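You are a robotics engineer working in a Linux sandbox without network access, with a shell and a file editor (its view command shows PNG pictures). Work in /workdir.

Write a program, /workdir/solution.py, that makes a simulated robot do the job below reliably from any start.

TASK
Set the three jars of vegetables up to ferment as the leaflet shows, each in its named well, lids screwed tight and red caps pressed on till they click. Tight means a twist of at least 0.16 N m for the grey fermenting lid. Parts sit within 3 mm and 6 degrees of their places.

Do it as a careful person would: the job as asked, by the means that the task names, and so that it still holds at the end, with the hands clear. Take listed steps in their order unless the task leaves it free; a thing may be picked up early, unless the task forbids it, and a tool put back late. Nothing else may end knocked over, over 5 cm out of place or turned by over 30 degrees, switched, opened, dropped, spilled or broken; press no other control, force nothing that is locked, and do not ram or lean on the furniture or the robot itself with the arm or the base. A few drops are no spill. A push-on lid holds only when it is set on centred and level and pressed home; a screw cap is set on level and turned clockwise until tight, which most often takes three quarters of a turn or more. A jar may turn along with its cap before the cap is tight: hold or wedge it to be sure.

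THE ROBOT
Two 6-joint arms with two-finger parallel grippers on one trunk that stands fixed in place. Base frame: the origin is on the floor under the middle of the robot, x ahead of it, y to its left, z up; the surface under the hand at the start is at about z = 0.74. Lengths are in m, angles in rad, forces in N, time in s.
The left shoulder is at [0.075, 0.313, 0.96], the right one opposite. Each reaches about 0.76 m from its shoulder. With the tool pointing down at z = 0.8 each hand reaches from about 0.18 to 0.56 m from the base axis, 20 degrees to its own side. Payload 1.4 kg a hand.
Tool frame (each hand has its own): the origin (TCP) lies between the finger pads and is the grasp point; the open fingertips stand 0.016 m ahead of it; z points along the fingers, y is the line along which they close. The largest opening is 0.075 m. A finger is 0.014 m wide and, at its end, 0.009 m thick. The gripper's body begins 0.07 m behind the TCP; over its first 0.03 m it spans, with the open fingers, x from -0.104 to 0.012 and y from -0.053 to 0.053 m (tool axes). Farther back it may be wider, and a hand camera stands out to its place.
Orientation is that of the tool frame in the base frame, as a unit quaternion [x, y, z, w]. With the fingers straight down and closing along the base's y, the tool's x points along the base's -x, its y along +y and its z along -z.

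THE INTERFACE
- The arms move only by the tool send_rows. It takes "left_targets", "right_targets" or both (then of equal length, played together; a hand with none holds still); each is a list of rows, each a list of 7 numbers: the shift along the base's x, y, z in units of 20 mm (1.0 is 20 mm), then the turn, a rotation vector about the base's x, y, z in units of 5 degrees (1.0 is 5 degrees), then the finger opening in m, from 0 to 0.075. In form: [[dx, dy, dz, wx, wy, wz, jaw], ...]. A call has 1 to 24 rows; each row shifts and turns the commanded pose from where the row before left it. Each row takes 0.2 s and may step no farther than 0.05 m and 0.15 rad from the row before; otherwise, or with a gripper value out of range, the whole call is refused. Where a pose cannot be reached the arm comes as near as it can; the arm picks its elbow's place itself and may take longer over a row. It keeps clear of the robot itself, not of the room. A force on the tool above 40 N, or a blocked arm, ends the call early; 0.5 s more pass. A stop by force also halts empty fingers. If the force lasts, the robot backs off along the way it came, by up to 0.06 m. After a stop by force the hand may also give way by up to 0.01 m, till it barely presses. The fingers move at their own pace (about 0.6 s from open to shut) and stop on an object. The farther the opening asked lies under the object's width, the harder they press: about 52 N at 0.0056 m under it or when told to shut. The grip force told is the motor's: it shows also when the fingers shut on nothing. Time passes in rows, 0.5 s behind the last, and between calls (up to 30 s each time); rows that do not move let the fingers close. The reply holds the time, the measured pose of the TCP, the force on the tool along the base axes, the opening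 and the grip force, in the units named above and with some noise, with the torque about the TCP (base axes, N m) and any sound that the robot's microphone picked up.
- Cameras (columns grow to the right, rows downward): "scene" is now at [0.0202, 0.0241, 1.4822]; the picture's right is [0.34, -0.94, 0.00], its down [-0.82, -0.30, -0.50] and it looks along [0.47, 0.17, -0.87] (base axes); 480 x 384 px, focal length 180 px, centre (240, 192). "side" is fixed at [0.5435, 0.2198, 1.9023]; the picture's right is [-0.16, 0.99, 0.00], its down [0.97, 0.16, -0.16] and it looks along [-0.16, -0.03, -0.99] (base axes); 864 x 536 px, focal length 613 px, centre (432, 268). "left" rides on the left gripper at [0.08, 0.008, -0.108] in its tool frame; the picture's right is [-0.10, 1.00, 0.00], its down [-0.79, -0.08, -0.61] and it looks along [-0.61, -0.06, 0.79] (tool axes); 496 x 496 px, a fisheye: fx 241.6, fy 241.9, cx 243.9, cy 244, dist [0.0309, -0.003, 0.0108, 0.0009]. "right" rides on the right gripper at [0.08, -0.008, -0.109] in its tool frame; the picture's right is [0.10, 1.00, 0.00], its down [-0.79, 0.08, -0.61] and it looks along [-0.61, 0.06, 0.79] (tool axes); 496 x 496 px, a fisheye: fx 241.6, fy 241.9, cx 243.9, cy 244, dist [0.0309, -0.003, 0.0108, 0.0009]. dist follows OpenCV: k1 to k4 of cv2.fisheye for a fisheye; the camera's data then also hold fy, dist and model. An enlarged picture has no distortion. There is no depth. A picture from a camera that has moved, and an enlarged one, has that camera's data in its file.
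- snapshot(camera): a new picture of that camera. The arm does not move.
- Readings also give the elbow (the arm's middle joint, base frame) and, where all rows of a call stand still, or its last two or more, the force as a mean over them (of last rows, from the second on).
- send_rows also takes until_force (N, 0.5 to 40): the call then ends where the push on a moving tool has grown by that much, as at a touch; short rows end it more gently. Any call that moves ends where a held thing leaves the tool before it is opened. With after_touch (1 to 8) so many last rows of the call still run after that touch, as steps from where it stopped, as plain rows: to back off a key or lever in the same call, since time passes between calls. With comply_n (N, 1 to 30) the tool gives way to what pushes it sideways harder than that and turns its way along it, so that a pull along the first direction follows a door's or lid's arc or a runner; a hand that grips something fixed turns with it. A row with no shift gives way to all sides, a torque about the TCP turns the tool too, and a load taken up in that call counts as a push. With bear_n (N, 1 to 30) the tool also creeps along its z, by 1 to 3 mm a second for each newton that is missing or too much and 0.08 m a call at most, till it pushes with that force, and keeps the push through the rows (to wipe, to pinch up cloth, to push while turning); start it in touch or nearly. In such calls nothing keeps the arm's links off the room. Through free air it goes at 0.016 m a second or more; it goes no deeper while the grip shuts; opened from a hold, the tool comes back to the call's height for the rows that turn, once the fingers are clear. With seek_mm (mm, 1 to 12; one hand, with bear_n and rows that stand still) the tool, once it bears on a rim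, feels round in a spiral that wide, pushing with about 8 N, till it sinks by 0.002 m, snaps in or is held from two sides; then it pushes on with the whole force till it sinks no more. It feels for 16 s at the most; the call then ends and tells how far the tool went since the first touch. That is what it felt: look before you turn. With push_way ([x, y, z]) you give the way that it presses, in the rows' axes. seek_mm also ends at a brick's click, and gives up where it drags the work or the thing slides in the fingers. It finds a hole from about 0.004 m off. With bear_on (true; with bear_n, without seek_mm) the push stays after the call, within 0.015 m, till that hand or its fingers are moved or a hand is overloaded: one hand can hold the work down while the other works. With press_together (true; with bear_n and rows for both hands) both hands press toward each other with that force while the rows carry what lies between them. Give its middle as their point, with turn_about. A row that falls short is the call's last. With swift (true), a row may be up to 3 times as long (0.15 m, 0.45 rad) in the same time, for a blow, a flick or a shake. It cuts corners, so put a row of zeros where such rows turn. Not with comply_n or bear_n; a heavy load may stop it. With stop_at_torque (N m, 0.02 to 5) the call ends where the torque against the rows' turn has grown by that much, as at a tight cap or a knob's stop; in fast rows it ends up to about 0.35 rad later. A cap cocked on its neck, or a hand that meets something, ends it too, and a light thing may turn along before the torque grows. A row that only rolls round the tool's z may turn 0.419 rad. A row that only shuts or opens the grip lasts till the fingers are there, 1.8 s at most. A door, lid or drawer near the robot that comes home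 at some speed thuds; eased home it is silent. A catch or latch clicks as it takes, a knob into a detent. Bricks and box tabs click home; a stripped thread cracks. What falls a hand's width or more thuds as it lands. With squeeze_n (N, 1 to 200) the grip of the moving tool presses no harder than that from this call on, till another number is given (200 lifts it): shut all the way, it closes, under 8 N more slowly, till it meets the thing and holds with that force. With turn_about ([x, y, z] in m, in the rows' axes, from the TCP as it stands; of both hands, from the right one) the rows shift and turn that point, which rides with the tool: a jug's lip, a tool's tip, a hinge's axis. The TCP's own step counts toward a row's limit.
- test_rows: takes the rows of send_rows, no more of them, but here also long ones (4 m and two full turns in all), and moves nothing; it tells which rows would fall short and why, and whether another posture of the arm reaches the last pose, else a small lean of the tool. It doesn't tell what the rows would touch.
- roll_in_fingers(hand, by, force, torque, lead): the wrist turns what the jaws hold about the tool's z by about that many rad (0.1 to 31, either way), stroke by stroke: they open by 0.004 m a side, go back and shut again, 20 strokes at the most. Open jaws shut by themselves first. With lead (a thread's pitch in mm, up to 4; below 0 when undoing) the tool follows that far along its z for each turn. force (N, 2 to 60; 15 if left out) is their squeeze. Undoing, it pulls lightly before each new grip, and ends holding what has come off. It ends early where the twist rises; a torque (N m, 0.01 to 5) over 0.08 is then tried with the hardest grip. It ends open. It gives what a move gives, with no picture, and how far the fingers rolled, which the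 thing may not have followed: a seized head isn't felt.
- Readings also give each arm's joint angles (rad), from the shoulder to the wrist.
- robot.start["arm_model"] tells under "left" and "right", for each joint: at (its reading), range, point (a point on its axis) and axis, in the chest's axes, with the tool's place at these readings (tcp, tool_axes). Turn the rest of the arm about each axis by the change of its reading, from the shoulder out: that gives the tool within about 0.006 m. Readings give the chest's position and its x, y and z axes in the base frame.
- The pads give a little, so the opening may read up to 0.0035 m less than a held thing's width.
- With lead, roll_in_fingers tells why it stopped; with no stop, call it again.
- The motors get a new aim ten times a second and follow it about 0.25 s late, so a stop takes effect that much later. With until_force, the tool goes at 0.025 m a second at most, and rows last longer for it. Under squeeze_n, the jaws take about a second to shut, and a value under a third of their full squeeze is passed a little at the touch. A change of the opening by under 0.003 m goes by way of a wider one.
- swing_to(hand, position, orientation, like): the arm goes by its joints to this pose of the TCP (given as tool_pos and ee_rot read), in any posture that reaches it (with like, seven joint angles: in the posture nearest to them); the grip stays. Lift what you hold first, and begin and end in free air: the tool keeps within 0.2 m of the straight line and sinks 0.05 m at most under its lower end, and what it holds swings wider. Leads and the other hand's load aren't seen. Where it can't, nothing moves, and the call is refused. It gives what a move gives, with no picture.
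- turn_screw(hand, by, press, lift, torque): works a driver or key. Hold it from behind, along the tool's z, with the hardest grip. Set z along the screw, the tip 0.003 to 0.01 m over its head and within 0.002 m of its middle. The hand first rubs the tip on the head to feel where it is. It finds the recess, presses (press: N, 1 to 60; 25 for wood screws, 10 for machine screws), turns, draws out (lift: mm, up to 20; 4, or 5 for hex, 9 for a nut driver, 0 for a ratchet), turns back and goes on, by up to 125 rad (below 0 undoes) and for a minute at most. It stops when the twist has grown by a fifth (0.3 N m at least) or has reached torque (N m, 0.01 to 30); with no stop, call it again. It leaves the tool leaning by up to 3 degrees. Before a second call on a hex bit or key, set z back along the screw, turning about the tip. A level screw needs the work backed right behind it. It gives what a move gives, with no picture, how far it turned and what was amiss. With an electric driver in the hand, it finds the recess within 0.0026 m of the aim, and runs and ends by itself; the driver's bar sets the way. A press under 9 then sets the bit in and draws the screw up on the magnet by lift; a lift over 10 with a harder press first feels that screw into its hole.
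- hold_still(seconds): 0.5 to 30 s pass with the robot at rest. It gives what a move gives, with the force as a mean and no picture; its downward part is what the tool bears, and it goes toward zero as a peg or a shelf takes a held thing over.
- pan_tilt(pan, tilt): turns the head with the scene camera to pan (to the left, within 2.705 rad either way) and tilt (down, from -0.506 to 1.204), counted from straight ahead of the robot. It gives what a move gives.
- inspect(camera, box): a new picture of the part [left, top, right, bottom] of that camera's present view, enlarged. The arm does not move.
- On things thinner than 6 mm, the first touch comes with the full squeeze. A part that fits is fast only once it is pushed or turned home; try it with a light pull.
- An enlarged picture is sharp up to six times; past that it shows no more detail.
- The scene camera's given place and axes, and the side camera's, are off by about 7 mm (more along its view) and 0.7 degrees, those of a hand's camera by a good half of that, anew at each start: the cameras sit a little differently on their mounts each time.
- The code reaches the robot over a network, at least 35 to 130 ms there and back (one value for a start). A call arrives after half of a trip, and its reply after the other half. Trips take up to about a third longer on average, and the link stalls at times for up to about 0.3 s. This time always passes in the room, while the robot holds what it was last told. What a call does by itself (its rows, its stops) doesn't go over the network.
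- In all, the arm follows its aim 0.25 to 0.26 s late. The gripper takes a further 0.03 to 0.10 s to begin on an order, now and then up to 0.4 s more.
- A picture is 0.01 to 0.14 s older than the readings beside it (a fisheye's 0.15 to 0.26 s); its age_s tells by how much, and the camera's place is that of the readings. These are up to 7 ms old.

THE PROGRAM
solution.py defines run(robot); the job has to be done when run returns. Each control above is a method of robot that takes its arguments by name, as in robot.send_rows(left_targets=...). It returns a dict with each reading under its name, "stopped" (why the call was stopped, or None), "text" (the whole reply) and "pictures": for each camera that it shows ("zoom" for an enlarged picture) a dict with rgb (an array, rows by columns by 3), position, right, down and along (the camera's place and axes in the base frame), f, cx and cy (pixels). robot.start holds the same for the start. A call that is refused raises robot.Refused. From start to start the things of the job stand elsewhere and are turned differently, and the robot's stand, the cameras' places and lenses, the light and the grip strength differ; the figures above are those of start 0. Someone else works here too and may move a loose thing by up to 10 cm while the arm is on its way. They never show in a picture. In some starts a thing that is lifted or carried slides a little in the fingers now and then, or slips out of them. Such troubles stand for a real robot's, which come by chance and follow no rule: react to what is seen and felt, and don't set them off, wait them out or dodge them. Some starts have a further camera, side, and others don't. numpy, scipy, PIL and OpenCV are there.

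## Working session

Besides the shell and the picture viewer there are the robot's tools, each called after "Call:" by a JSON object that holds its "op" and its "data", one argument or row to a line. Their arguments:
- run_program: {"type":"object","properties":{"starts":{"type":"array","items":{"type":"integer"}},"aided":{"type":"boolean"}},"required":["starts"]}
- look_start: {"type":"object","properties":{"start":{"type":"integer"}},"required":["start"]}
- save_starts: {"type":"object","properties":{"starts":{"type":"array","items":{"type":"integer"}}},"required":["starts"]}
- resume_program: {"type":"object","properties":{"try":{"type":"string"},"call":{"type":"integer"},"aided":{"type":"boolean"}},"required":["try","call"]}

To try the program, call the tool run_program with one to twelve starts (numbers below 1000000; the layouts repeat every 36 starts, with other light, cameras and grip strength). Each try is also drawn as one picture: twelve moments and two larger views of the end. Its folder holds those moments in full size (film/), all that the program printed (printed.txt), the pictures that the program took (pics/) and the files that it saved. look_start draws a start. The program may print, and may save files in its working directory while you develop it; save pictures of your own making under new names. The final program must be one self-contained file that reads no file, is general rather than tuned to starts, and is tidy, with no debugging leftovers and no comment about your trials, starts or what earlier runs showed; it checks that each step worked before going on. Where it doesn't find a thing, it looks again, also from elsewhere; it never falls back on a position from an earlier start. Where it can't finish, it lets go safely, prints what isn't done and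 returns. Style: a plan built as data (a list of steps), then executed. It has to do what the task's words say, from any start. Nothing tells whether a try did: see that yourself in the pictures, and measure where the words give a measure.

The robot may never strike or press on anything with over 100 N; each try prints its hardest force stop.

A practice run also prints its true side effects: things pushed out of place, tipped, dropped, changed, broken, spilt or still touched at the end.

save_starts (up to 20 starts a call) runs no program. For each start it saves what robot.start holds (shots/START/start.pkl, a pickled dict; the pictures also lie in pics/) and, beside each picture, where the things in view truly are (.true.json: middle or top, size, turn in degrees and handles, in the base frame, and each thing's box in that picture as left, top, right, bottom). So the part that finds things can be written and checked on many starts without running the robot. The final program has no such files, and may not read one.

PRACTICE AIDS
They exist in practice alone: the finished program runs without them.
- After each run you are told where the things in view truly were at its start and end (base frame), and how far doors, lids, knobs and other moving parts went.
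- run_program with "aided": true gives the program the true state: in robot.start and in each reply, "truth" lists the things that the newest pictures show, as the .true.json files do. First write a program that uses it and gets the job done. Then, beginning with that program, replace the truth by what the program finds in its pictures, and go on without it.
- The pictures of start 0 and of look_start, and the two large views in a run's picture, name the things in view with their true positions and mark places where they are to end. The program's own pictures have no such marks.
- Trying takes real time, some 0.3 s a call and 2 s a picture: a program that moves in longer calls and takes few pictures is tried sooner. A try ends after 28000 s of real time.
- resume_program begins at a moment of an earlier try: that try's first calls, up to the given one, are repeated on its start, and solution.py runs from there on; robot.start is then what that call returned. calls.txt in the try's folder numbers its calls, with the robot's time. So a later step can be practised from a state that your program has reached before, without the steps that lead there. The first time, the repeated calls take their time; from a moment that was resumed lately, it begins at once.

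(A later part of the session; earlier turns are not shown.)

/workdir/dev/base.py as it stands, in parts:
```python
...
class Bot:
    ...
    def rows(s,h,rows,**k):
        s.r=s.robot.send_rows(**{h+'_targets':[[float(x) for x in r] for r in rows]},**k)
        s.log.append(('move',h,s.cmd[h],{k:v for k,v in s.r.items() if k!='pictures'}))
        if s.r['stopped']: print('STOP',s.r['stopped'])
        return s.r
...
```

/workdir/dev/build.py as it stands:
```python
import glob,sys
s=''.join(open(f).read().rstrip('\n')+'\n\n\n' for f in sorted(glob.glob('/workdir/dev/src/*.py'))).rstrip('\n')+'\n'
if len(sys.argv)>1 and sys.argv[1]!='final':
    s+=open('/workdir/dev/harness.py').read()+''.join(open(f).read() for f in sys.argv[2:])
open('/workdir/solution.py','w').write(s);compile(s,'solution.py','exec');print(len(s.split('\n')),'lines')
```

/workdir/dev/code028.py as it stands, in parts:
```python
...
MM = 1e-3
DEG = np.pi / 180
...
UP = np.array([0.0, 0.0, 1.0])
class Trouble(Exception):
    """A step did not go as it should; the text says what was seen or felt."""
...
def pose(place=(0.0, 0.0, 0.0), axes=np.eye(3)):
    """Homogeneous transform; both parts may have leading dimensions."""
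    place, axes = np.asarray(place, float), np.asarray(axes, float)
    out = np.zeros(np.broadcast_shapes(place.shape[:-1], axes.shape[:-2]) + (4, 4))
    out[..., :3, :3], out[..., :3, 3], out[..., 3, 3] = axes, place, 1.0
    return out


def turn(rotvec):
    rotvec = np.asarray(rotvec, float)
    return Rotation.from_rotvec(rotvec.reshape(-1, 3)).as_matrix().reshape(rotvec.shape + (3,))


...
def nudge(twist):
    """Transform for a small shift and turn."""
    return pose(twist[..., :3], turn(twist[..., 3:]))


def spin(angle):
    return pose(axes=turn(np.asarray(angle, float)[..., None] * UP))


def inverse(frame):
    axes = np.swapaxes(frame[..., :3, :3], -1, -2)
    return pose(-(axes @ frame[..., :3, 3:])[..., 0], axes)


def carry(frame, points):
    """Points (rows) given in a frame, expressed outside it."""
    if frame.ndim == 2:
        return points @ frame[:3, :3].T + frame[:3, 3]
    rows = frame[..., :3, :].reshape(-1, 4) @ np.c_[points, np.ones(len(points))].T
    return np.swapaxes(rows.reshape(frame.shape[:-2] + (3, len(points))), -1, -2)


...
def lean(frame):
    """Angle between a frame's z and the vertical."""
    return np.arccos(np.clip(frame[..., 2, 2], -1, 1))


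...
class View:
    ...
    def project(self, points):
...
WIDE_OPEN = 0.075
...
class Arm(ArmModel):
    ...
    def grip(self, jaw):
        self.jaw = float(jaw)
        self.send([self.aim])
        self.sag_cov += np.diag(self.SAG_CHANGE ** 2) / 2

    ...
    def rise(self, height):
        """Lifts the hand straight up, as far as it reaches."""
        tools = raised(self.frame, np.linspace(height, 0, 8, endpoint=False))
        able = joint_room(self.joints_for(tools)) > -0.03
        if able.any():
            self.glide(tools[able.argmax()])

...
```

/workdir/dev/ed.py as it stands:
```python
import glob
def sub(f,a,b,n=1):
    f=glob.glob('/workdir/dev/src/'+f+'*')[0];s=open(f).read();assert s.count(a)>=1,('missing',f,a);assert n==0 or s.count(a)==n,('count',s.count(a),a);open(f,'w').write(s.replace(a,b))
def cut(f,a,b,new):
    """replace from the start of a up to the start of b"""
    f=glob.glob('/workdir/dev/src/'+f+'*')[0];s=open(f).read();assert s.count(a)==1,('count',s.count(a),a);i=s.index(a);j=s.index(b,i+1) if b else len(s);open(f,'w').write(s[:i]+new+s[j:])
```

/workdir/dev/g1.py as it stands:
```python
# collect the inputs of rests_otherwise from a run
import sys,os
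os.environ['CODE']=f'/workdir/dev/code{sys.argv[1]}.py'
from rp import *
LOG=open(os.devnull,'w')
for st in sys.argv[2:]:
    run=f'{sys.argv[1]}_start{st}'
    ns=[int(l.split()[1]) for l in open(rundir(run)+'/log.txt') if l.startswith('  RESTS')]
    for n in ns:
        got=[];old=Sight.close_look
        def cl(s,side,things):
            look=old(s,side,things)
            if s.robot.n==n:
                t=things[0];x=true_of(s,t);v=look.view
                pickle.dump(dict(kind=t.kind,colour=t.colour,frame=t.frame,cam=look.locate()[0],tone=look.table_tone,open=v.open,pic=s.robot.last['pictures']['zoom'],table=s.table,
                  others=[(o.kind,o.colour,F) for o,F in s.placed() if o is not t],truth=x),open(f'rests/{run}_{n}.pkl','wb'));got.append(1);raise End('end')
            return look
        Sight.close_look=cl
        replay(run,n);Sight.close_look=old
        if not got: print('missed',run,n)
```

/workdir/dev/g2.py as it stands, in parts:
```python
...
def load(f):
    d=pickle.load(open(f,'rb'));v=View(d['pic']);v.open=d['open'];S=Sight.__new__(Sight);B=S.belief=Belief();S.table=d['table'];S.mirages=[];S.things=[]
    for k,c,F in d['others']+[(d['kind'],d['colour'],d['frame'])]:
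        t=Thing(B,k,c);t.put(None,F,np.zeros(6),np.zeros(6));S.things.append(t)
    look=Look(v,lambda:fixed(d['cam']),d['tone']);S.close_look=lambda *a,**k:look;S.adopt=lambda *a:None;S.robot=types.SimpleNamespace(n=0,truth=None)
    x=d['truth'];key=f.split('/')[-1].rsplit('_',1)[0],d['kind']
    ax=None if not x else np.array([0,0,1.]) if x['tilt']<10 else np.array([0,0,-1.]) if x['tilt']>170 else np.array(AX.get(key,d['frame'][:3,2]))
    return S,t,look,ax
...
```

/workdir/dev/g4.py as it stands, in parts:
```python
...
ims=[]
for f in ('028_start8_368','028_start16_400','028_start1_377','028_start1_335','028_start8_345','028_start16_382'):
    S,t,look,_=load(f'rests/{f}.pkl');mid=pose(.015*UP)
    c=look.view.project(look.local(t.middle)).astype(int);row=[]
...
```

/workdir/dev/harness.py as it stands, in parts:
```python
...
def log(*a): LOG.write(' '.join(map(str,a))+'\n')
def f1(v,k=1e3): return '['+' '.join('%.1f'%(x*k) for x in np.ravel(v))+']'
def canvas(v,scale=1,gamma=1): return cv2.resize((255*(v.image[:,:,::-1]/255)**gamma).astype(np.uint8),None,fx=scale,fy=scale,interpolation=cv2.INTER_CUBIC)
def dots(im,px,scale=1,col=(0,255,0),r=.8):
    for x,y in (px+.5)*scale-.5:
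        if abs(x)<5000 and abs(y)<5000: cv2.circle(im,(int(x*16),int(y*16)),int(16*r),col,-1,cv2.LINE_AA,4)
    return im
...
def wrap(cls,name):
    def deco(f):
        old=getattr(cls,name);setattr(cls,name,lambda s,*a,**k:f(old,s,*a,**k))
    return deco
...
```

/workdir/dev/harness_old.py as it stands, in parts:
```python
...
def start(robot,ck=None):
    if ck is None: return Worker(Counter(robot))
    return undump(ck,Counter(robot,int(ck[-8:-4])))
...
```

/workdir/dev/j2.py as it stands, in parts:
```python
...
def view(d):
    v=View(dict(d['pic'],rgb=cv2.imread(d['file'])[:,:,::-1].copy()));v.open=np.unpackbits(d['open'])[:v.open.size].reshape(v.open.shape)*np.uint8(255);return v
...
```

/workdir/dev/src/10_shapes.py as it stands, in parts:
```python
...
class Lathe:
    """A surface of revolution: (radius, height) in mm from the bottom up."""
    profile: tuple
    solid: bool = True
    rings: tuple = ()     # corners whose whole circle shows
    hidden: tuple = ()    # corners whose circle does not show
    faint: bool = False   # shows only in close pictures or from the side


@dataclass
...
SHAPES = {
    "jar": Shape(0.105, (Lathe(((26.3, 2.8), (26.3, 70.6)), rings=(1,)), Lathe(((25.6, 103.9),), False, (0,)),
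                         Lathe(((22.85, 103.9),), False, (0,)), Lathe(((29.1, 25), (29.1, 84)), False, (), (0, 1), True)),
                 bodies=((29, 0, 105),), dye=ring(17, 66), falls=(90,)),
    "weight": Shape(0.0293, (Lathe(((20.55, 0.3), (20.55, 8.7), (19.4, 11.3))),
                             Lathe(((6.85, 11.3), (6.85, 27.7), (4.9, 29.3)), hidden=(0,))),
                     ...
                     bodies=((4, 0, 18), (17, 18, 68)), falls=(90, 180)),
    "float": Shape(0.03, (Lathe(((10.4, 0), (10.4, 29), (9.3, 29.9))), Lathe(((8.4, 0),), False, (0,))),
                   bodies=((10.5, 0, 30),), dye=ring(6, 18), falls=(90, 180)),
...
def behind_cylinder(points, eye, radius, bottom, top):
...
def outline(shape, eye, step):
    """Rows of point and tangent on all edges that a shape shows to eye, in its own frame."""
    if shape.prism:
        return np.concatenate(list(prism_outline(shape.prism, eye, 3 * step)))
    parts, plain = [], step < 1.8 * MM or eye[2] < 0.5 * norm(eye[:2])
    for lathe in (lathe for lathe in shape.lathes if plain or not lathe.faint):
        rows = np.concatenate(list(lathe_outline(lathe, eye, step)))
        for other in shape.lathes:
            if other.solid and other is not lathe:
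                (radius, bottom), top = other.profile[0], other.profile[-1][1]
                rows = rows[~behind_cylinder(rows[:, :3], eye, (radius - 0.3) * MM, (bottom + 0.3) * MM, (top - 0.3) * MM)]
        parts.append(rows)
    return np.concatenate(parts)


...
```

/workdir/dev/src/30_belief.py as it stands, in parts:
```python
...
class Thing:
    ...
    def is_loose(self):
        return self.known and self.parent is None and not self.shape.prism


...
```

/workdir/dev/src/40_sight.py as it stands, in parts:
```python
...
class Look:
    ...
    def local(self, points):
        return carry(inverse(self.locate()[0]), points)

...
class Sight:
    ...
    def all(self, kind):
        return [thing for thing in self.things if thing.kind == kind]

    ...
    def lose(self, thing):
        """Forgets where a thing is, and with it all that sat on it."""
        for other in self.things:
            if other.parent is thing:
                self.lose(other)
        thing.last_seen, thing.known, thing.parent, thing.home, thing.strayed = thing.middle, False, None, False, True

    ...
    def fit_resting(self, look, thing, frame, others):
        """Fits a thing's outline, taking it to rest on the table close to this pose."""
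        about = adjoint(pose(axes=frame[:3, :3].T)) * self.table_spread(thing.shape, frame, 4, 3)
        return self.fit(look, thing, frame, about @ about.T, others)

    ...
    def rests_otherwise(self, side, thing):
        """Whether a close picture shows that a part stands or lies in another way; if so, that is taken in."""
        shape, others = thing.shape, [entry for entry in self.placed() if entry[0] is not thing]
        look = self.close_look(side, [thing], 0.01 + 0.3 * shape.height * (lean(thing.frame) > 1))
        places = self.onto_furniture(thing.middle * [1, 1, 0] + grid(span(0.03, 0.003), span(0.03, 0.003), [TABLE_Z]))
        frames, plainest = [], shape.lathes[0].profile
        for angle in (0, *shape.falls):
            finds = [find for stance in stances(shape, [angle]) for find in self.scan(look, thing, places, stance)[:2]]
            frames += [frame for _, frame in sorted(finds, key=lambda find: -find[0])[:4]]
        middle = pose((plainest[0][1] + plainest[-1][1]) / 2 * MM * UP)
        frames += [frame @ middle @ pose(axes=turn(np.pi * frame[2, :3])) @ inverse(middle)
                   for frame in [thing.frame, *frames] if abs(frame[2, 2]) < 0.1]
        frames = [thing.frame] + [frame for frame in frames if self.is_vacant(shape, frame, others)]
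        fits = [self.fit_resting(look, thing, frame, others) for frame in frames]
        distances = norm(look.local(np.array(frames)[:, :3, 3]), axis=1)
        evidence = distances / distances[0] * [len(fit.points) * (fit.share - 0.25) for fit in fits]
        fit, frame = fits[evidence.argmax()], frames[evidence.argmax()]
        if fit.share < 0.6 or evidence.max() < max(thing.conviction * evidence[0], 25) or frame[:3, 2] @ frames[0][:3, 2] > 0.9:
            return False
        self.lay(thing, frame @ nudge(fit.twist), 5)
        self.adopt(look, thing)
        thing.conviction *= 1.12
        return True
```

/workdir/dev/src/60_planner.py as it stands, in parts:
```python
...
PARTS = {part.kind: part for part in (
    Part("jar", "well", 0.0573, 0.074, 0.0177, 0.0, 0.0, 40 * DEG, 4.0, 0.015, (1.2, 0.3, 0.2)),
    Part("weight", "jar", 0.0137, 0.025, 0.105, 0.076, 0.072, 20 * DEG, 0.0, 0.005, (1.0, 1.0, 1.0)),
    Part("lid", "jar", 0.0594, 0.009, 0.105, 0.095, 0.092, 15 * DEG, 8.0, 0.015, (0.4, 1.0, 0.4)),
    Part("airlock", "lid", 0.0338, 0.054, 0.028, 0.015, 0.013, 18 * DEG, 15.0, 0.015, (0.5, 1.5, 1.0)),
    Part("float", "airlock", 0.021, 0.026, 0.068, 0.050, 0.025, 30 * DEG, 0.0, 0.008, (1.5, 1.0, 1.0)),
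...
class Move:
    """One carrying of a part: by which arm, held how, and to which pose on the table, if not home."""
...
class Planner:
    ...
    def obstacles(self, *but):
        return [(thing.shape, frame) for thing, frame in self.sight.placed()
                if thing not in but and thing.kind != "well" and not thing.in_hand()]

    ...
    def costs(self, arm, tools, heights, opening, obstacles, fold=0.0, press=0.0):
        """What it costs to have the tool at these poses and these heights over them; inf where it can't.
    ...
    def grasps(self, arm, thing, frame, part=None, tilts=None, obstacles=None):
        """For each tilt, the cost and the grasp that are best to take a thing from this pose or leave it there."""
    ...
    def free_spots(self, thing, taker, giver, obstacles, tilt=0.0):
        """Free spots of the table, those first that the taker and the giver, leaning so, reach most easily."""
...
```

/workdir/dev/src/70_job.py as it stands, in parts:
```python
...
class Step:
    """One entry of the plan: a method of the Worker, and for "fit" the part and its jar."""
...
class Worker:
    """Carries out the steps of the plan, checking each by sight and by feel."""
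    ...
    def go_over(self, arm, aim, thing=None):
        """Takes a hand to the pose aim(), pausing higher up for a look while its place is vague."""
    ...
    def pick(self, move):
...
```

View /tmp/g4.png

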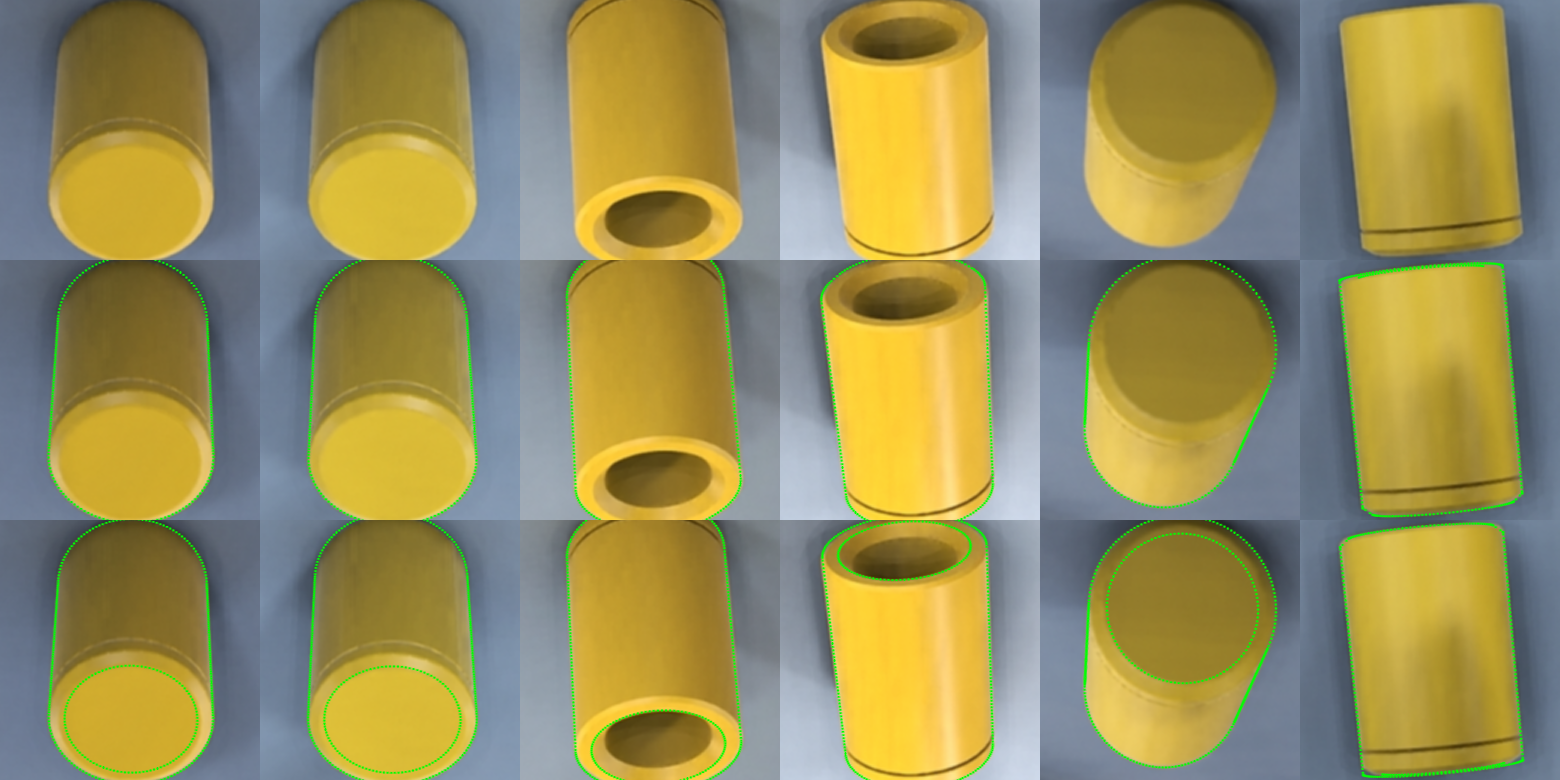

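```bash
cd /workdir/dev; cat > e1.py <<'E'
from ed import *
sub('10','''    faint: bool = False   # shows only in close pictures or from the side
''','''    faint: bool = False   # shows only in close pictures or from the side
    sunk: float = 0.0     # how far up it lies in the hollow of the part's foot
''')
sub('10','''                rows = rows[~behind_cylinder(rows[:, :3], eye, (radius - 0.3) * MM, (bottom + 0.3) * MM, (top - 0.3) * MM)]''',
'''                rows = rows[~behind_cylinder(rows[:, :3] - lathe.sunk * MM * UP, eye, *np.array([radius - 0.3, bottom + 0.3, top - 0.3]) * MM)]''')
sub('10','Lathe(((8.4, 0),), False, (0,))','Lathe(((6.3, 2.2),), False, (0,), sunk=2.2)')
sub('40','''        middle = pose((plainest[0][1] + plainest[-1][1]) / 2 * MM * UP)
        frames += [frame @ middle @ pose(axes=turn(np.pi * frame[2, :3])) @ inverse(middle)
                   for frame in [thing.frame, *frames] if abs(frame[2, 2]) < 0.1]
''','''        frames += [frame @ pose(height * UP, turn(np.pi * frame[2, :3])) for frame in [thing.frame, *frames]
                   if abs(frame[2, 2]) < 0.1 for height in {shape.height, (plainest[0][1] + plainest[-1][1]) * MM}]
''')
E
python e1.py; python build.py dev; cat > g3.py <<'E'
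from g2 import *
for f,ax in(('028_start1_377',(0,0,-1)),('028_start1_335',None)):
    S,t,look,_=load(f'rests/{f}.pkl');mid=pose(.015*UP)
    F=t.frame@mid@pose(axes=turn([np.pi,0,0] if ax else np.pi*t.frame[2,:3]))@inverse(mid)
    for z in(1,1.5,2,2.5,3):
      o=[]
      for r in np.arange(5.4,7,.2):
        t.shape=replace(SHAPES['float'],lathes=(SHAPES['float'].lathes[0],Lathe(((r,z),),False,(0,),sunk=z)));x=S.fit_resting(look,t,F,[]);o.append('%.1f:%.2f'%(r,x.share))
      print(f,z,*o)
E
python g3.py
```

```text
2475 lines
028_start1_377 1 5.4:0.75 5.6:0.74 5.8:0.73 6.0:0.78 6.2:0.81 6.4:0.87 6.6:0.91 6.8:0.90
028_start1_377 1.5 5.4:0.80 5.6:0.81 5.8:0.79 6.0:0.78 6.2:0.77 6.4:0.72 6.6:0.78 6.8:0.89
028_start1_377 2 5.4:0.79 5.6:0.77 5.8:0.77 6.0:0.75 6.2:0.75 6.4:0.78 6.6:0.78 6.8:0.78
028_start1_377 2.5 5.4:0.76 5.6:0.77 5.8:0.79 6.0:0.79 6.2:0.78 6.4:0.78 6.6:0.76 6.8:0.76
028_start1_377 3 5.4:0.78 5.6:0.78 5.8:0.76 6.0:0.74 6.2:0.76 6.4:0.77 6.6:0.77 6.8:0.76
028_start1_335 1 5.4:0.71 5.6:0.73 5.8:0.77 6.0:0.80 6.2:0.82 6.4:0.82 6.6:0.91 6.8:0.72
028_start1_335 1.5 5.4:0.77 5.6:0.74 5.8:0.73 6.0:0.71 6.2:0.74 6.4:0.74 6.6:0.77 6.8:0.94
028_start1_335 2 5.4:0.77 5.6:0.75 5.8:0.76 6.0:0.76 6.2:0.74 6.4:0.73 6.6:0.74 6.8:0.76
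028_start1_335 2.5 5.4:0.73 5.6:0.72 5.8:0.73 6.0:0.74 6.2:0.73 6.4:0.73 6.6:0.72 6.8:0.72
028_start1_335 3 5.4:0.75 5.6:0.72 5.8:0.73 6.0:0.78 6.2:0.79 6.4:0.81 6.6:0.80 6.8:0.71
```

```bash
cd /workdir/dev; sed -i 's/for z in(1,1.5,2,2.5,3)/for z in(1,1.2,1.4,1.6)/; s/np.arange(5.4,7,.2)/np.arange(6.5,7.3,.1)/' g3.py; python g3.py
```

```text
028_start1_377 1 6.5:0.92 6.6:0.91 6.7:0.91 6.8:0.90 6.9:0.86 7.0:0.73 7.1:0.71 7.2:0.69
028_start1_377 1.2 6.5:0.89 6.6:0.92 6.7:0.92 6.8:0.90 6.9:0.87 7.0:0.81 7.1:0.82 7.2:0.80
028_start1_377 1.4 6.5:0.76 6.6:0.82 6.7:0.92 6.8:0.93 6.9:0.86 7.0:0.83 7.1:0.85 7.2:0.83
028_start1_377 1.6 6.5:0.75 6.6:0.77 6.7:0.76 6.8:0.76 6.9:0.85 7.0:0.85 7.1:0.85 7.2:0.84
028_start1_335 1 6.5:0.85 6.6:0.91 6.7:0.83 6.8:0.72 6.9:0.78 7.0:0.73 7.1:0.71 7.2:0.66
028_start1_335 1.2 6.5:0.81 6.6:0.87 6.7:0.94 6.8:0.93 6.9:0.83 7.0:0.81 7.1:0.76 7.2:0.72
028_start1_335 1.4 6.5:0.79 6.6:0.84 6.7:0.94 6.8:0.94 6.9:0.88 7.0:0.84 7.1:0.82 7.2:0.80
028_start1_335 1.6 6.5:0.73 6.6:0.76 6.7:0.85 6.8:0.88 6.9:0.85 7.0:0.85 7.1:0.82 7.2:0.78
```

```bash
cd /workdir/dev; cat > e1.py <<'E'
from ed import *
sub('10','Lathe(((6.3, 2.2),), False, (0,), sunk=2.2)','Lathe(((6.75, 1.3),), False, (0,), sunk=1.3)')
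E
python e1.py; python build.py dev;  python g2.py 028 2>&1 | grep -E "WRONG|XX|~|float"
```

```text
2475 lines
028_start16_377 float 90 wrong -> ok  | 165 66@90 | 197 103@90 | 212 121@90
028_start16_382 float 90 ok -> ok  | 203 164@90 | 210 181@90 | 213 190@90
028_start16_400 float 0 ok -> ok  | 219 123@180 | 221 166@180 | 222 188@180
028_start16_44 jar 90 ok -> ok  | 411 427@90 XX | 537 452@90 | 600 464@90
028_start1_335 float 90 wrong -> ok  | 267 108@90 | 275 136@90 | 279 150@90
028_start1_377 float 180 wrong -> ok  | 227 199@0 | 237 205@0 | 245 208@0
028_start1_47 jar 90 ok -> ok  | 540 502@90 ~ | 649 517@90 | 704 525@90
028_start2_47 jar 90 ok -> ok  | 192 287@90 XX | 428 387@90 ~ | 546 437@90
028_start2_57 jar 90 ok -> ok  | 204 213@90 XX | 401 320@90 | 499 374@90
028_start2_67 jar 90 ok -> ok  | 243 259@90 XX | 465 361@90 | 576 412@90
028_start5_187 airlock 90 wrong -> WRONG  | -76 684@90 XX | 68 770@90 XX | 141 813@90 XX
028_start5_223 airlock 90 ok -> ok  | 474 406@90 | 586 542@90 ~ | 641 609@90 ~
028_start5_232 airlock 90 wrong -> ok  | 420 334@90 | 562 504@90 | 633 588@90 ~
028_start5_240 airlock 90 ok -> ok  | 496 421@90 | 605 556@90 ~ | 659 623@90 ~
028_start5_249 airlock 90 wrong -> ok  | 506 393@90 | 630 553@90 | 692 633@90 ~
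028_start8_345 float 90 ok -> ok  | 214 149@90 | 214 184@90 | 215 202@90 ~
028_start8_368 float 0 ok -> ok  | 196 110@180 | 201 155@180 | 204 178@180
028_start8_47 jar 90 ok -> ok  | 380 359@90 ~ | 498 390@90 | 557 406@90
```

```bash
cd /workdir/dev; cat > topple2.py <<'E'
ANG={'lid':(103,175),'cap':(103,175),'float':(150,178),'weight':(150,178)}
def topple(self,step,kind):
    S,P=self.sight,self.planner
    if step.tries>2 or any(t.strayed and not t.home for t in S.all(kind)): return
    rng=np.random.default_rng(int(abs(self.robot.start['left_tool_pos'][0])*1e5)+len(kind))
    ms=[];part=PARTS[kind];N=6000
    for t in S.all(kind):
        if t.is_loose():
            for arm in self.arms.values():
                c,g=P.grasps(arm,t,t.frame);ok=np.nonzero(np.isfinite(c))[0]
                if not len(ok): continue
                for spot in P.free_spots(t,S.arms['left'],arm,P.obstacles(t))[:3]:
                    b=rng.choice(ok,N);ang=rng.uniform(*ANG[kind],N)*DEG
                    pl=pose(spot+rng.uniform(.04,.09,N)[:,None]*UP)@spin(rng.uniform(0,6.3,N))@pose(axes=turn(ang[:,None]*[0,1,0]))@spin(rng.uniform(0,6.3,N))@pose(-t.shape.height/2*UP)
                    c2=P.costs(arm,pl@g[b],np.array([0,.03]),WIDE_OPEN,P.obstacles(t))+c[b]*.5-ang*2+20*(pl[:,2,3]-.78)
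                    i=c2.argmin();ms.append((Move(c2[i],arm,t,part,g[b[i]],pl[i]),g[b[i]]))
    m,g2=min(ms,key=lambda m:m[0].cost)
    if not np.isfinite(m.cost): log('CANNOT TOPPLE',kind);return
    self.pick(m);arm,t=m.arm,m.thing
    arm.rise(.04);self.go_over(arm,lambda:m.place@g2)
    arm.held=None;arm.grip(WIDE_OPEN);S.lose(t);step.done=True;arm.rise(.06)
    log('TOPPLED',kind,f1(t.last_seen),'lean %.0f'%(lean(m.place)/DEG))
    raise Trouble('toppled')
for _k in PARTS: setattr(Worker,'topple_'+_k,lambda s,st,k=_k:topple(s,st,k))
@wrap(Planner,'best_move')
def _(old,s,things,base):
    if things[0].parent is not base and any(t.strayed for t in s.sight.all(things[0].kind)):
        things=[t for t in things if t.strayed]
        if not things: raise Trouble('fallen one not seen')
    return old(s,things,base)
VEG='beet'
def PLAN_FILTER(p):
    return [Step('look_round')]+[s for k in PARTS for s in [Step('topple_'+k)]*(k in('lid','cap'))+[Step('fit',k,VEG)]]
Worker.MOST_TRIES=5
E
python build.py dev topple2.py; cat sm2.py
```

```text
2509 lines
import sys,glob,re
for d in sorted(glob.glob(f'/workdir/runs/{sys.argv[1]}_start{sys.argv[2] if len(sys.argv)>2 else "*"}'),key=lambda d:int(d.split('start')[1])):
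    print('==',d.split('/')[-1]);seen=False;n=0
    for l in open(d+'/log.txt'):
        l=l.rstrip()
        m=re.match(r'  (?:look|drv) (\d+)',l)
        if m: n=m[1]
        if l.startswith('TOPPLED'): seen=True
        if not seen or 'toppled' in l or "thud" in l: continue
        if l.startswith(('TOPPLED','CANNOT','HANDED','UNDONE','Traceback','  RESTS','  FOUND','  LOSE','  MEET')): print(n,l.strip()[:150])
        elif l.startswith('PICK'): print(n,re.sub(r'short \S+ ','',l)[:110])
        elif l.startswith('TROUBLE'): print(n,re.sub(r"[' ]*(fit|fetch):\d+[', ]*",'',l)[:190])
        elif 'TEXT' in l and 'snap' not in l: print(n,l.strip()[:140])
```

Call:
{"op": "run_program", "data": {
  "starts": [1,2,5,8],
  "aided": true
}}

```text
start 1: the program ran to its end; ended at 794 s after 495 calls; force stops 0; side effects: none; picture: runs/029_start1/film.png
truly, at the start (base frame, m): fermenting jar stand middle [0.37, 0.265, 0.754], turned -90.0 degrees; kraut jar middle [0.449, 0.627, 0.792], turned 95.0 degrees; stoneware weight middle [0.424, 0.702, 0.755], turned -159.0 degrees; clear airlock middle [0.657, -0.016, 0.774], turned -82.0 degrees; yellow airlock float middle [0.49, 0.318, 0.755], turned 17.0 degrees; beet jar middle [0.383, 0.525, 0.792], turned 171.0 degrees; stoneware weight middle [0.291, 0.534, 0.755], turned 131.0 degrees; clear airlock middle [0.4, -0.2, 0.774], turned 3.0 degrees; yellow airlock float middle [0.468, -0.134, 0.755], turned -5.0 degrees; carrot jar middle [0.539, 0.713, 0.792], turned 138.0 degrees; stoneware weight middle [0.348, 0.642, 0.755], turned -25.0 degrees; clear airlock middle [0.342, -0.116, 0.774], turned 47.0 degrees; yellow airlock float middle [0.566, -0.199, 0.755], turned 170.0 degrees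; grey fermenting lid middle [0.492, 0.444, 0.754], turned 9.0 degrees; red airlock cap middle [0.469, 0.251, 0.746], turned -18.0 degrees; grey fermenting lid middle [0.601, 0.603, 0.754], turned -46.0 degrees
truly, at the end (base frame, m): fermenting jar stand middle [0.37, 0.265, 0.754], turned -90.0 degrees; kraut jar middle [0.449, 0.627, 0.792], turned 95.0 degrees; stoneware weight middle [0.424, 0.702, 0.755], turned -159.0 degrees; clear airlock middle [0.657, -0.016, 0.774], turned -82.0 degrees; yellow airlock float middle [0.371, 0.264, 0.895], turned 9.0 degrees; beet jar middle [0.371, 0.264, 0.802], turned 78.0 degrees; stoneware weight middle [0.371, 0.265, 0.837], turned 26.0 degrees; clear airlock middle [0.4, -0.2, 0.774], turned 3.0 degrees; yellow airlock float middle [0.468, -0.134, 0.755], turned -5.0 degrees; carrot jar middle [0.539, 0.713, 0.792], turned 138.0 degrees; stoneware weight middle [0.348, 0.642, 0.755], turned -25.0 degrees; clear airlock middle [0.371, 0.264, 0.889], turned 98.0 degrees; yellow airlock float middle [0.566, -0.199, 0.755], turned 170.0 degrees; grey fermenting lid middle [0.371, 0.264, 0.856], turned 17.0 degrees; red airlock cap middle [0.469, 0.251, 0.746], turned -18.0 degrees; grey fermenting lid middle [0.601, 0.603, 0.754], turned -46.0 degrees
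undone 1

start 2: the program ran to its end; ended at 611 s after 354 calls; force stops 0; side effects: none; picture: runs/029_start2/film.png
truly, at the start (base frame, m): fermenting jar stand middle [0.317, 0.197, 0.754], turned -92.0 degrees; kraut jar middle [0.445, 0.501, 0.792], turned -134.0 degrees; stoneware weight middle [0.418, 0.619, 0.755], turned -17.0 degrees; clear airlock middle [0.561, -0.223, 0.774], turned 111.0 degrees; yellow airlock float middle [0.234, 0.207, 0.755], turned -167.0 degrees; beet jar middle [0.533, 0.493, 0.792], turned -176.0 degrees; stoneware weight middle [0.64, 0.567, 0.755], turned 136.0 degrees; clear airlock middle [0.327, -0.274, 0.774], turned 175.0 degrees; yellow airlock float middle [0.409, -0.004, 0.755], turned 115.0 degrees; carrot jar middle [0.257, 0.587, 0.792], turned 81.0 degrees; stoneware weight middle [0.337, 0.424, 0.755], turned 76.0 degrees; clear airlock middle [0.27, -0.191, 0.774], turned -90.0 degrees; yellow airlock float middle [0.26, 0.012, 0.755], turned 112.0 degrees; grey fermenting lid middle [0.449, 0.281, 0.754], turned -73.0 degrees; red airlock cap middle [0.307, -0.063, 0.746], turned -65.0 degrees; grey fermenting lid middle [0.426, 0.195, 0.754], turned 85.0 degrees
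truly, at the end (base frame, m): fermenting jar stand middle [0.317, 0.197, 0.754], turned -92.0 degrees; kraut jar middle [0.445, 0.501, 0.792], turned -134.0 degrees; stoneware weight middle [0.418, 0.619, 0.755], turned -17.0 degrees; clear airlock middle [0.561, -0.223, 0.774], turned 111.0 degrees; yellow airlock float middle [0.234, 0.207, 0.755], turned -167.0 degrees; beet jar middle [0.317, 0.198, 0.802], turned 112.0 degrees; stoneware weight middle [0.64, 0.567, 0.755], turned 136.0 degrees; clear airlock middle [0.327, -0.274, 0.774], turned 175.0 degrees; yellow airlock float middle [0.318, 0.199, 0.895], turned 134.0 degrees; carrot jar middle [0.257, 0.587, 0.792], turned 81.0 degrees; stoneware weight middle [0.317, 0.199, 0.837], turned 3.0 degrees; clear airlock middle [0.317, 0.198, 0.889], turned -45.0 degrees; yellow airlock float middle [0.26, 0.012, 0.755], turned 112.0 degrees; grey fermenting lid middle [0.449, 0.281, 0.754], turned -73.0 degrees; red airlock cap middle [0.317, 0.198, 0.92], turned -100.0 degrees; grey fermenting lid middle [0.317, 0.198, 0.856], turned 67.0 degrees
undone 0

start 5: the program ran to its end; ended at 800 s after 484 calls; force stops 0; side effects: none; picture: runs/029_start5/film.png
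truly, at the start (base frame, m): fermenting jar stand middle [0.359, 0.192, 0.754], turned -89.0 degrees; kraut jar middle [0.3, 0.587, 0.792], turned 154.0 degrees; stoneware weight middle [0.293, 0.463, 0.755], turned 65.0 degrees; clear airlock middle [0.395, -0.081, 0.757], turned -98.0 degrees; yellow airlock float middle [0.388, -0.121, 0.755], turned 95.0 degrees; beet jar middle [0.53, 0.641, 0.792], turned 72.0 degrees; stoneware weight middle [0.371, 0.685, 0.755], turned -158.0 degrees; clear airlock middle [0.407, -0.272, 0.774], turned 39.0 degrees; yellow airlock float middle [0.248, -0.121, 0.755], turned 175.0 degrees; carrot jar middle [0.412, 0.533, 0.792], turned 104.0 degrees; stoneware weight middle [0.292, 0.388, 0.755], turned -153.0 degrees; clear airlock middle [0.311, -0.171, 0.774], turned -158.0 degrees; yellow airlock float middle [0.517, -0.267, 0.755], turned 55.0 degrees; grey fermenting lid middle [0.413, 0.41, 0.754], turned -54.0 degrees; red airlock cap middle [0.262, 0.056, 0.746], turned -11.0 degrees; grey fermenting lid middle [0.479, 0.192, 0.754], turned 34.0 degrees
truly, at the end (base frame, m): fermenting jar stand middle [0.359, 0.192, 0.754], turned -89.0 degrees; kraut jar middle [0.3, 0.587, 0.792], turned 154.0 degrees; stoneware weight middle [0.358, 0.193, 0.837], turned -44.0 degrees; clear airlock middle [0.395, -0.081, 0.757], turned -98.0 degrees; yellow airlock float middle [0.388, -0.121, 0.755], turned 95.0 degrees; beet jar middle [0.359, 0.192, 0.802], turned -38.0 degrees; stoneware weight middle [0.371, 0.685, 0.755], turned -158.0 degrees; clear airlock middle [0.407, -0.272, 0.774], turned 39.0 degrees; yellow airlock float middle [0.358, 0.193, 0.895], turned -137.0 degrees; carrot jar middle [0.412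, 0.533, 0.792], turned 104.0 degrees; stoneware weight middle [0.292, 0.388, 0.755], turned -153.0 degrees; clear airlock middle [0.359, 0.192, 0.889], turned -107.0 degrees; yellow airlock float middle [0.517, -0.267, 0.755], turned 55.0 degrees; grey fermenting lid middle [0.413, 0.41, 0.754], turned -54.0 degrees; red airlock cap middle [0.262, 0.056, 0.746], turned -11.0 degrees; grey fermenting lid middle [0.359, 0.192, 0.856], turned 18.0 degrees
undone 1

start 8: the program ran to its end; ended at 548 s after 294 calls; force stops 0; side effects: none; picture: runs/029_start8/film.png
truly, at the start (base frame, m): fermenting jar stand middle [0.313, 0.157, 0.754], turned 88.0 degrees; kraut jar middle [0.389, 0.633, 0.792], turned -68.0 degrees; stoneware weight middle [0.284, 0.37, 0.755], turned 26.0 degrees; clear airlock middle [0.641, -0.174, 0.774], turned 20.0 degrees; yellow airlock float middle [0.341, -0.04, 0.755], turned -59.0 degrees; beet jar middle [0.563, 0.501, 0.792], turned -60.0 degrees; stoneware weight middle [0.495, 0.332, 0.755], turned 83.0 degrees; clear airlock middle [0.483, 0.138, 0.774], turned 165.0 degrees; yellow airlock float middle [0.384, -0.258, 0.755], turned -166.0 degrees; carrot jar middle [0.362, 0.426, 0.792], turned -90.0 degrees; stoneware weight middle [0.472, 0.495, 0.755], turned 44.0 degrees; clear airlock middle [0.566, -0.293, 0.774], turned -158.0 degrees; yellow airlock float middle [0.31, -0.366, 0.755], turned -9.0 degrees; grey fermenting lid middle [0.447, 0.233, 0.754], turned -142.0 degrees; red airlock cap middle [0.481, 0.015, 0.746], turned 79.0 degrees; grey fermenting lid middle [0.342, -0.147, 0.754], turned 67.0 degrees
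truly, at the end (base frame, m): fermenting jar stand middle [0.313, 0.157, 0.754], turned 88.0 degrees; kraut jar middle [0.389, 0.633, 0.792], turned -68.0 degrees; stoneware weight middle [0.284, 0.37, 0.755], turned 26.0 degrees; clear airlock middle [0.641, -0.174, 0.774], turned 20.0 degrees; yellow airlock float middle [0.312, 0.156, 0.895], turned -40.0 degrees; beet jar middle [0.311, 0.156, 0.802], turned -129.0 degrees; stoneware weight middle [0.31, 0.157, 0.837], turned 31.0 degrees; clear airlock middle [0.311, 0.156, 0.889], turned 162.0 degrees; yellow airlock float middle [0.384, -0.258, 0.755], turned -166.0 degrees; carrot jar middle [0.362, 0.426, 0.792], turned -90.0 degrees; stoneware weight middle [0.472, 0.495, 0.755], turned 44.0 degrees; clear airlock middle [0.566, -0.293, 0.774], turned -158.0 degrees; yellow airlock float middle [0.31, -0.366, 0.755], turned -9.0 degrees; grey fermenting lid middle [0.447, 0.233, 0.754], turned -142.0 degrees; red airlock cap middle [0.311, 0.156, 0.92], turned 2.0 degrees; grey fermenting lid middle [0.311, 0.156, 0.856], turned 125.0 degrees
undone 0
```

```bash
cd /workdir/dev; cp ../solution.py code029.py; python sm2.py 029 | cut -c1-170
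```

```text
== 029_start1
76 TOPPLED lid [403.0 502.3 814.8] lean 110
87 FOUND lid [386.6 510.7 753.9] lean 0 [-0.0 -0.0 1.0] share 0.46 [-2.4 -17.3 -0.1]
87 PICK lid left at[386.6 510.7 753.9] cost 0.05 tilt 15 place False
90 RESTS 91 lid False now -10@0/0.23 | 44@90/0.32 81@148/0.37 94@0/0.40 181@180/0.52 true tilt 180
90 LOSE lid [386.7 510.7 753.9]
90 TROUBLE Trouble('the lid is not where it was') at [pick:1960', 'check_loose:1905']
101 FOUND lid [390.2 519.0 754.1] lean 180 [-0.0 -0.0 -1.0] share 0.94 [1.2 -9.0 0.1]
105 PICK lid left at[391.2 519.8 754.1] cost 3.04 tilt 154 place False
110 RESTS 111 lid False now 208@180/0.59 | 73@0/0.38 25@90/0.29 209@180/0.59 43@148/0.32 true tilt 180
116 MEET [300.0 100.0 1070.0] [0.0 -1.0 0.0] taker [-0.0 -90.0] giver [-154.5 -33.7]
133 HANDED
146 PICK lid right at[474.8 -265.3 754.1] cost 1.04 tilt 15 place ('[355.7 35.8 740.0]', '[0.0 0.0 1.0]')
149 RESTS 150 lid False now 392@0/0.88 | 21@90/0.28 10@148/0.26 115@180/0.42 409@0/0.88 true tilt 0
163 PICK lid left at[356.9 34.5 754.1] cost 0.02 tilt 15 place False
169 RESTS 170 lid False now 401@0/0.88 | 38@90/0.31 18@148/0.28 92@180/0.38 399@0/0.88 true tilt 0
219 PICK airlock left at[334.9 -122.9 773.9] cost 0.02 tilt 15 place False
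244 PICK float left at[490.7 309.8 754.9] cost 0.13 tilt 10 place False
265 PICK cap left at[404.4 -33.3 745.8] cost -2.54 tilt 45 place ('[352.5 -59.0 813.9]', '[0.5 0.8 -0.3]')
275 LOSE cap [356.7 -52.5 809.1]
277 TOPPLED cap [356.7 -52.5 809.1] lean 105
288 FOUND cap [382.9 -16.2 746.0] lean 0 [0.0 -0.0 1.0] share 0.98 None
288 PICK cap left at[382.9 -16.2 746.0] cost 0.03 tilt 15 place False
292 RESTS 293 cap False now 201@0/0.98 | 105@90/0.47 152@180/0.57 209@0/0.98 true tilt None
327 TROUBLE Trouble('the cap does not go onto the airlock') at [lower_in:2089']
358 TROUBLE Trouble('the cap does not go onto the airlock') at [lower_in:2089']
369 PICK cap left at[488.9 472.4 746.1] cost 0.03 tilt 15 place False
372 RESTS 373 cap False now 199@0/0.98 | 95@90/0.45 170@180/0.60 199@0/0.98 true tilt None
405 TROUBLE Trouble('the cap does not go onto the airlock') at [lower_in:2089']
433 TROUBLE Trouble('the cap does not go onto the airlock') at [lower_in:2089']
444 PICK cap left at[489.9 469.3 746.1] cost 0.03 tilt 15 place False
447 RESTS 448 cap False now 198@0/0.99 | 87@90/0.44 185@180/0.63 198@0/0.99 true tilt None
483 TROUBLE Trouble('the cap does not go onto the airlock') at [lower_in:2089']
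495 UNDONE ['cap for the beet'] calls 495 cpu 93 wall 1098
== 029_start2
194 TOPPLED cap [256.1 -99.0 807.8] lean 107
206 FOUND cap [261.3 -122.8 746.0] lean 0 [-0.0 0.0 1.0] share 1.00 [-6.7 -7.8 -0.0]
206 PICK cap left at[261.3 -122.8 746.0] cost 0.03 tilt 15 place False
210 RESTS 211 cap False now 197@0/0.97 | 42@90/0.34 201@180/0.68 204@0/0.98 true tilt 180
242 TROUBLE Trouble('the cap does not go onto the airlock') at [lower_in:2089']
270 TROUBLE Trouble('the cap does not go onto the airlock') at [lower_in:2089']
281 PICK cap left at[437.5 379.1 746.1] cost 0.03 tilt 15 place False
284 FOUND cap [437.4 379.4 745.9] lean 180 [0.0 0.0 -1.0] share 0.68 [-1.6 -7.6 -0.1]
284 RESTS 285 cap True now 193@0/0.96 | 45@90/0.34 195@0/0.97 206@180/0.67 true tilt 180
284 TROUBLE Moved('the cap does not rest as it seemed to') at [pick:1960', 'check_loose:1899']
284 PICK cap left at[437.4 379.4 745.9] cost 3.03 tilt 168 place False
288 RESTS 289 cap False now 205@180/0.68 | 63@90/0.48 208@180/0.69 201@0/0.96 true tilt 180
294 MEET [300.0 -100.0 1070.0] [0.0 -1.0 0.0] taker [30.0 60.0] giver [-168.4 -11.7]
311 HANDED
325 PICK cap left at[331.7 -23.1 746.1] cost 0.03 tilt 15 place False
331 RESTS 332 cap False now 195@0/0.97 | 29@90/0.36 150@180/0.57 200@0/0.98 true tilt 0
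354 UNDONE [] calls 354 cpu 74 wall 900
== 029_start5
81 TOPPLED lid [279.2 727.0 819.9] lean 106
92 FOUND lid [226.1 725.1 753.9] lean 0 [0.0 -0.0 1.0] share 0.48 [1.1 -4.9 -0.1]
92 PICK lid left at[226.1 725.1 753.9] cost 0.03 tilt 15 place False
95 RESTS 96 lid False now -18@0/0.22 | 41@0/0.32 63@90/0.35 81@148/0.38 223@180/0.56 true tilt 180
95 LOSE lid [226.2 725.0 753.9]
95 FOUND lid [227.3 730.4 753.1] lean 180 [-0.0 0.0 -1.0] share 0.89 [2.3 0.4 -0.9]
95 TROUBLE Moved('the lid is not where it was') at [pick:1960', 'check_loose:1905']
101 PICK lid left at[227.3 730.8 753.1] cost 3.01 tilt 168 place False
106 RESTS 107 lid False now 289@180/0.69 | 24@90/0.29 22@0/0.29 91@148/0.39 277@180/0.68 true tilt 180
112 MEET [300.0 -100.0 1070.0] [0.0 -1.0 0.0] taker [30.0 -0.0] giver [-168.2 -61.9]
130 HANDED
143 PICK lid right at[581.0 -204.1 754.0] cost 1.08 tilt 20 place ('[280.2 -38.1 740.0]', '[0.0 0.0 1.0]')
146 RESTS 147 lid False now 357@0/0.83 | -0@148/0.25 80@90/0.38 147@180/0.47 377@0/0.84 true tilt 0
164 PICK lid left at[282.6 -37.3 754.0] cost 0.03 tilt 15 place False
170 RESTS 171 lid False now 389@0/0.87 | -2@148/0.25 1@90/0.25 140@180/0.46 409@0/0.87 true tilt 0
217 PICK airlock left at[309.0 -172.6 774.0] cost 0.14 tilt 20 place False
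241 PICK float left at[246.4 -121.9 755.2] cost 0.14 tilt 15 place False
261 PICK cap left at[614.3 -96.2 745.8] cost -2.55 tilt 50 place ('[270.9 710.8 800.8]', '[-0.9 0.2 -0.3]')
275 LOSE cap [267.9 711.6 801.9]
277 TOPPLED cap [267.9 711.6 801.9] lean 105
288 FOUND cap [241.4 718.2 746.1] lean 0 [0.0 0.0 1.0] share 0.97 None
288 PICK cap left at[241.4 718.2 746.1] cost 0.04 tilt 15 place False
291 RESTS 292 cap False now 202@0/0.98 | 82@90/0.42 188@180/0.65 209@0/0.98 true tilt None
323 TROUBLE Trouble('the cap does not go onto the airlock') at [lower_in:2089']
349 TROUBLE Trouble('the cap does not go onto the airlock') at [lower_in:2089']
362 PICK cap left at[281.5 -141.0 746.2] cost 0.03 tilt 15 place False
365 RESTS 366 cap False now 164@0/0.85 | 78@90/0.42 128@180/0.52 167@0/0.84 true tilt None
399 TROUBLE Trouble('the cap does not go onto the airlock') at [lower_in:2089']
427 TROUBLE Trouble('the cap does not go onto the airlock') at [lower_in:2089']
438 PICK cap left at[267.3 -68.9 746.1] cost 0.03 tilt 15 place False
441 RESTS 442 cap False now 184@0/0.92 | 51@90/0.36 177@180/0.62 192@0/0.92 true tilt None
471 TROUBLE Trouble('the cap does not go onto the airlock') at [lower_in:2089']
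484 UNDONE ['cap for the beet'] calls 484 cpu 88 wall 1107
== 029_start8
74 TOPPLED lid [321.3 539.2 829.9] lean 110
85 FOUND lid [286.7 549.6 753.9] lean 0 [-0.0 0.0 1.0] share 0.51 [-10.3 -11.4 -0.1]
85 PICK lid left at[286.7 549.6 753.9] cost 0.02 tilt 15 place False
88 FOUND lid [290.5 557.5 753.3] lean 180 [0.0 0.0 -1.0] share 0.62 [-6.5 -3.5 -0.7]
88 RESTS 89 lid True now 35@0/0.31 | 64@90/0.35 26@0/0.29 93@148/0.41 244@180/0.62 true tilt 180
88 TROUBLE Moved('the lid does not rest as it seemed to') at [pick:1960', 'check_loose:1899']
94 PICK lid left at[290.7 558.2 753.3] cost 3.01 tilt 161 place False
99 RESTS 100 lid False now 259@180/0.68 | 54@90/0.34 24@0/0.29 70@148/0.38 250@180/0.67 true tilt 180
104 MEET [300.0 100.0 1070.0] [0.0 -1.0 0.0] taker [-0.0 -120.0] giver [-160.8 -47.7]
121 HANDED
134 PICK lid right at[408.8 -360.0 754.0] cost 0.80 tilt 25 place False
137 RESTS 138 lid False now 351@0/0.83 | -16@148/0.23 -23@90/0.21 141@180/0.46 370@0/0.83 true tilt 0
199 PICK airlock left at[479.7 135.7 773.9] cost 0.01 tilt 15 place False
225 PICK float left at[338.3 -44.0 754.9] cost 0.13 tilt 15 place False
244 PICK cap right at[478.6 11.8 745.9] cost -2.62 tilt 50 place ('[332.9 -85.3 832.6]', '[0.3 -0.8 -0.5]')
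255 LOSE cap [332.9 -89.3 831.4]
257 TOPPLED cap [332.9 -89.3 831.4] lean 122
268 FOUND cap [375.8 -190.4 746.0] lean 0 [0.0 -0.0 1.0] share 1.00 [-2.2 -3.4 -0.0]
268 PICK cap left at[375.8 -190.4 746.0] cost 0.37 tilt 25 place False
272 RESTS 273 cap False now 189@0/0.98 | 36@90/0.39 128@180/0.52 199@0/0.98 true tilt 0
294 UNDONE [] calls 294 cpu 61 wall 785
```

```bash
cd /workdir/dev; python g1.py 029 1 2 5 8 >/dev/null 2>&1; ls rests | grep 029; cat > g4.py <<'E'
from g2 import *
ims=[]
for f in sys.argv[1:]:
    S,t,look,_=load(f'rests/{f}.pkl');mid=pose(t.shape.height/2*UP)
    c=look.view.project(look.local(t.middle)).astype(int);row=[]
    F=t.frame if t.frame[2,2]<0 else t.frame@mid@pose(axes=turn([np.pi,0,0]))@inverse(mid)
    for F in (None,F):
        im=canvas(look.view,1.3)
        if F is not None:
            x=S.fit_resting(look,t,F,[]);dots(im,look.view.project(look.local(carry(F@nudge(x.twist),x.points))),1.3,r=.6);print(f,'%.0f'%(lean(F)/DEG),len(x.points),'%.2f'%x.share)
        im=cv2.copyMakeBorder(im,200,200,200,200,0);a,b=(c*1.3).astype(int)+200;row.append(im[b-180:b+180,a-180:a+180])
    ims.append(np.vstack(row))
cv2.imwrite('/tmp/g4.png',np.hstack(ims))
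E
python build.py dev; python g4.py 029_start1_293 029_start2_211 029_start1_111 029_start5_107
```

```text
2475 linesTraceback (most recent call last):
  File "/workdir/dev/g4.py", line 4, in <module>
    S,t,look,_=load(f'rests/{f}.pkl');mid=pose(t.shape.height/2*UP)
               ~~~~^^^^^^^^^^^^^^^^^^
  File "/workdir/dev/g2.py", line 6, in load
    d=pickle.load(open(f,'rb'));v=View(d['pic']);v.open=d['open'];S=Sight.__new__(Sight);B=S.belief=Belief();S.table=d['table'];S.mirages=[];S.things=[]
                  ~~~~^^^^^^^^
FileNotFoundError: [Errno 2] No such file or directory: 'rests/029_start1_293.pkl'
```

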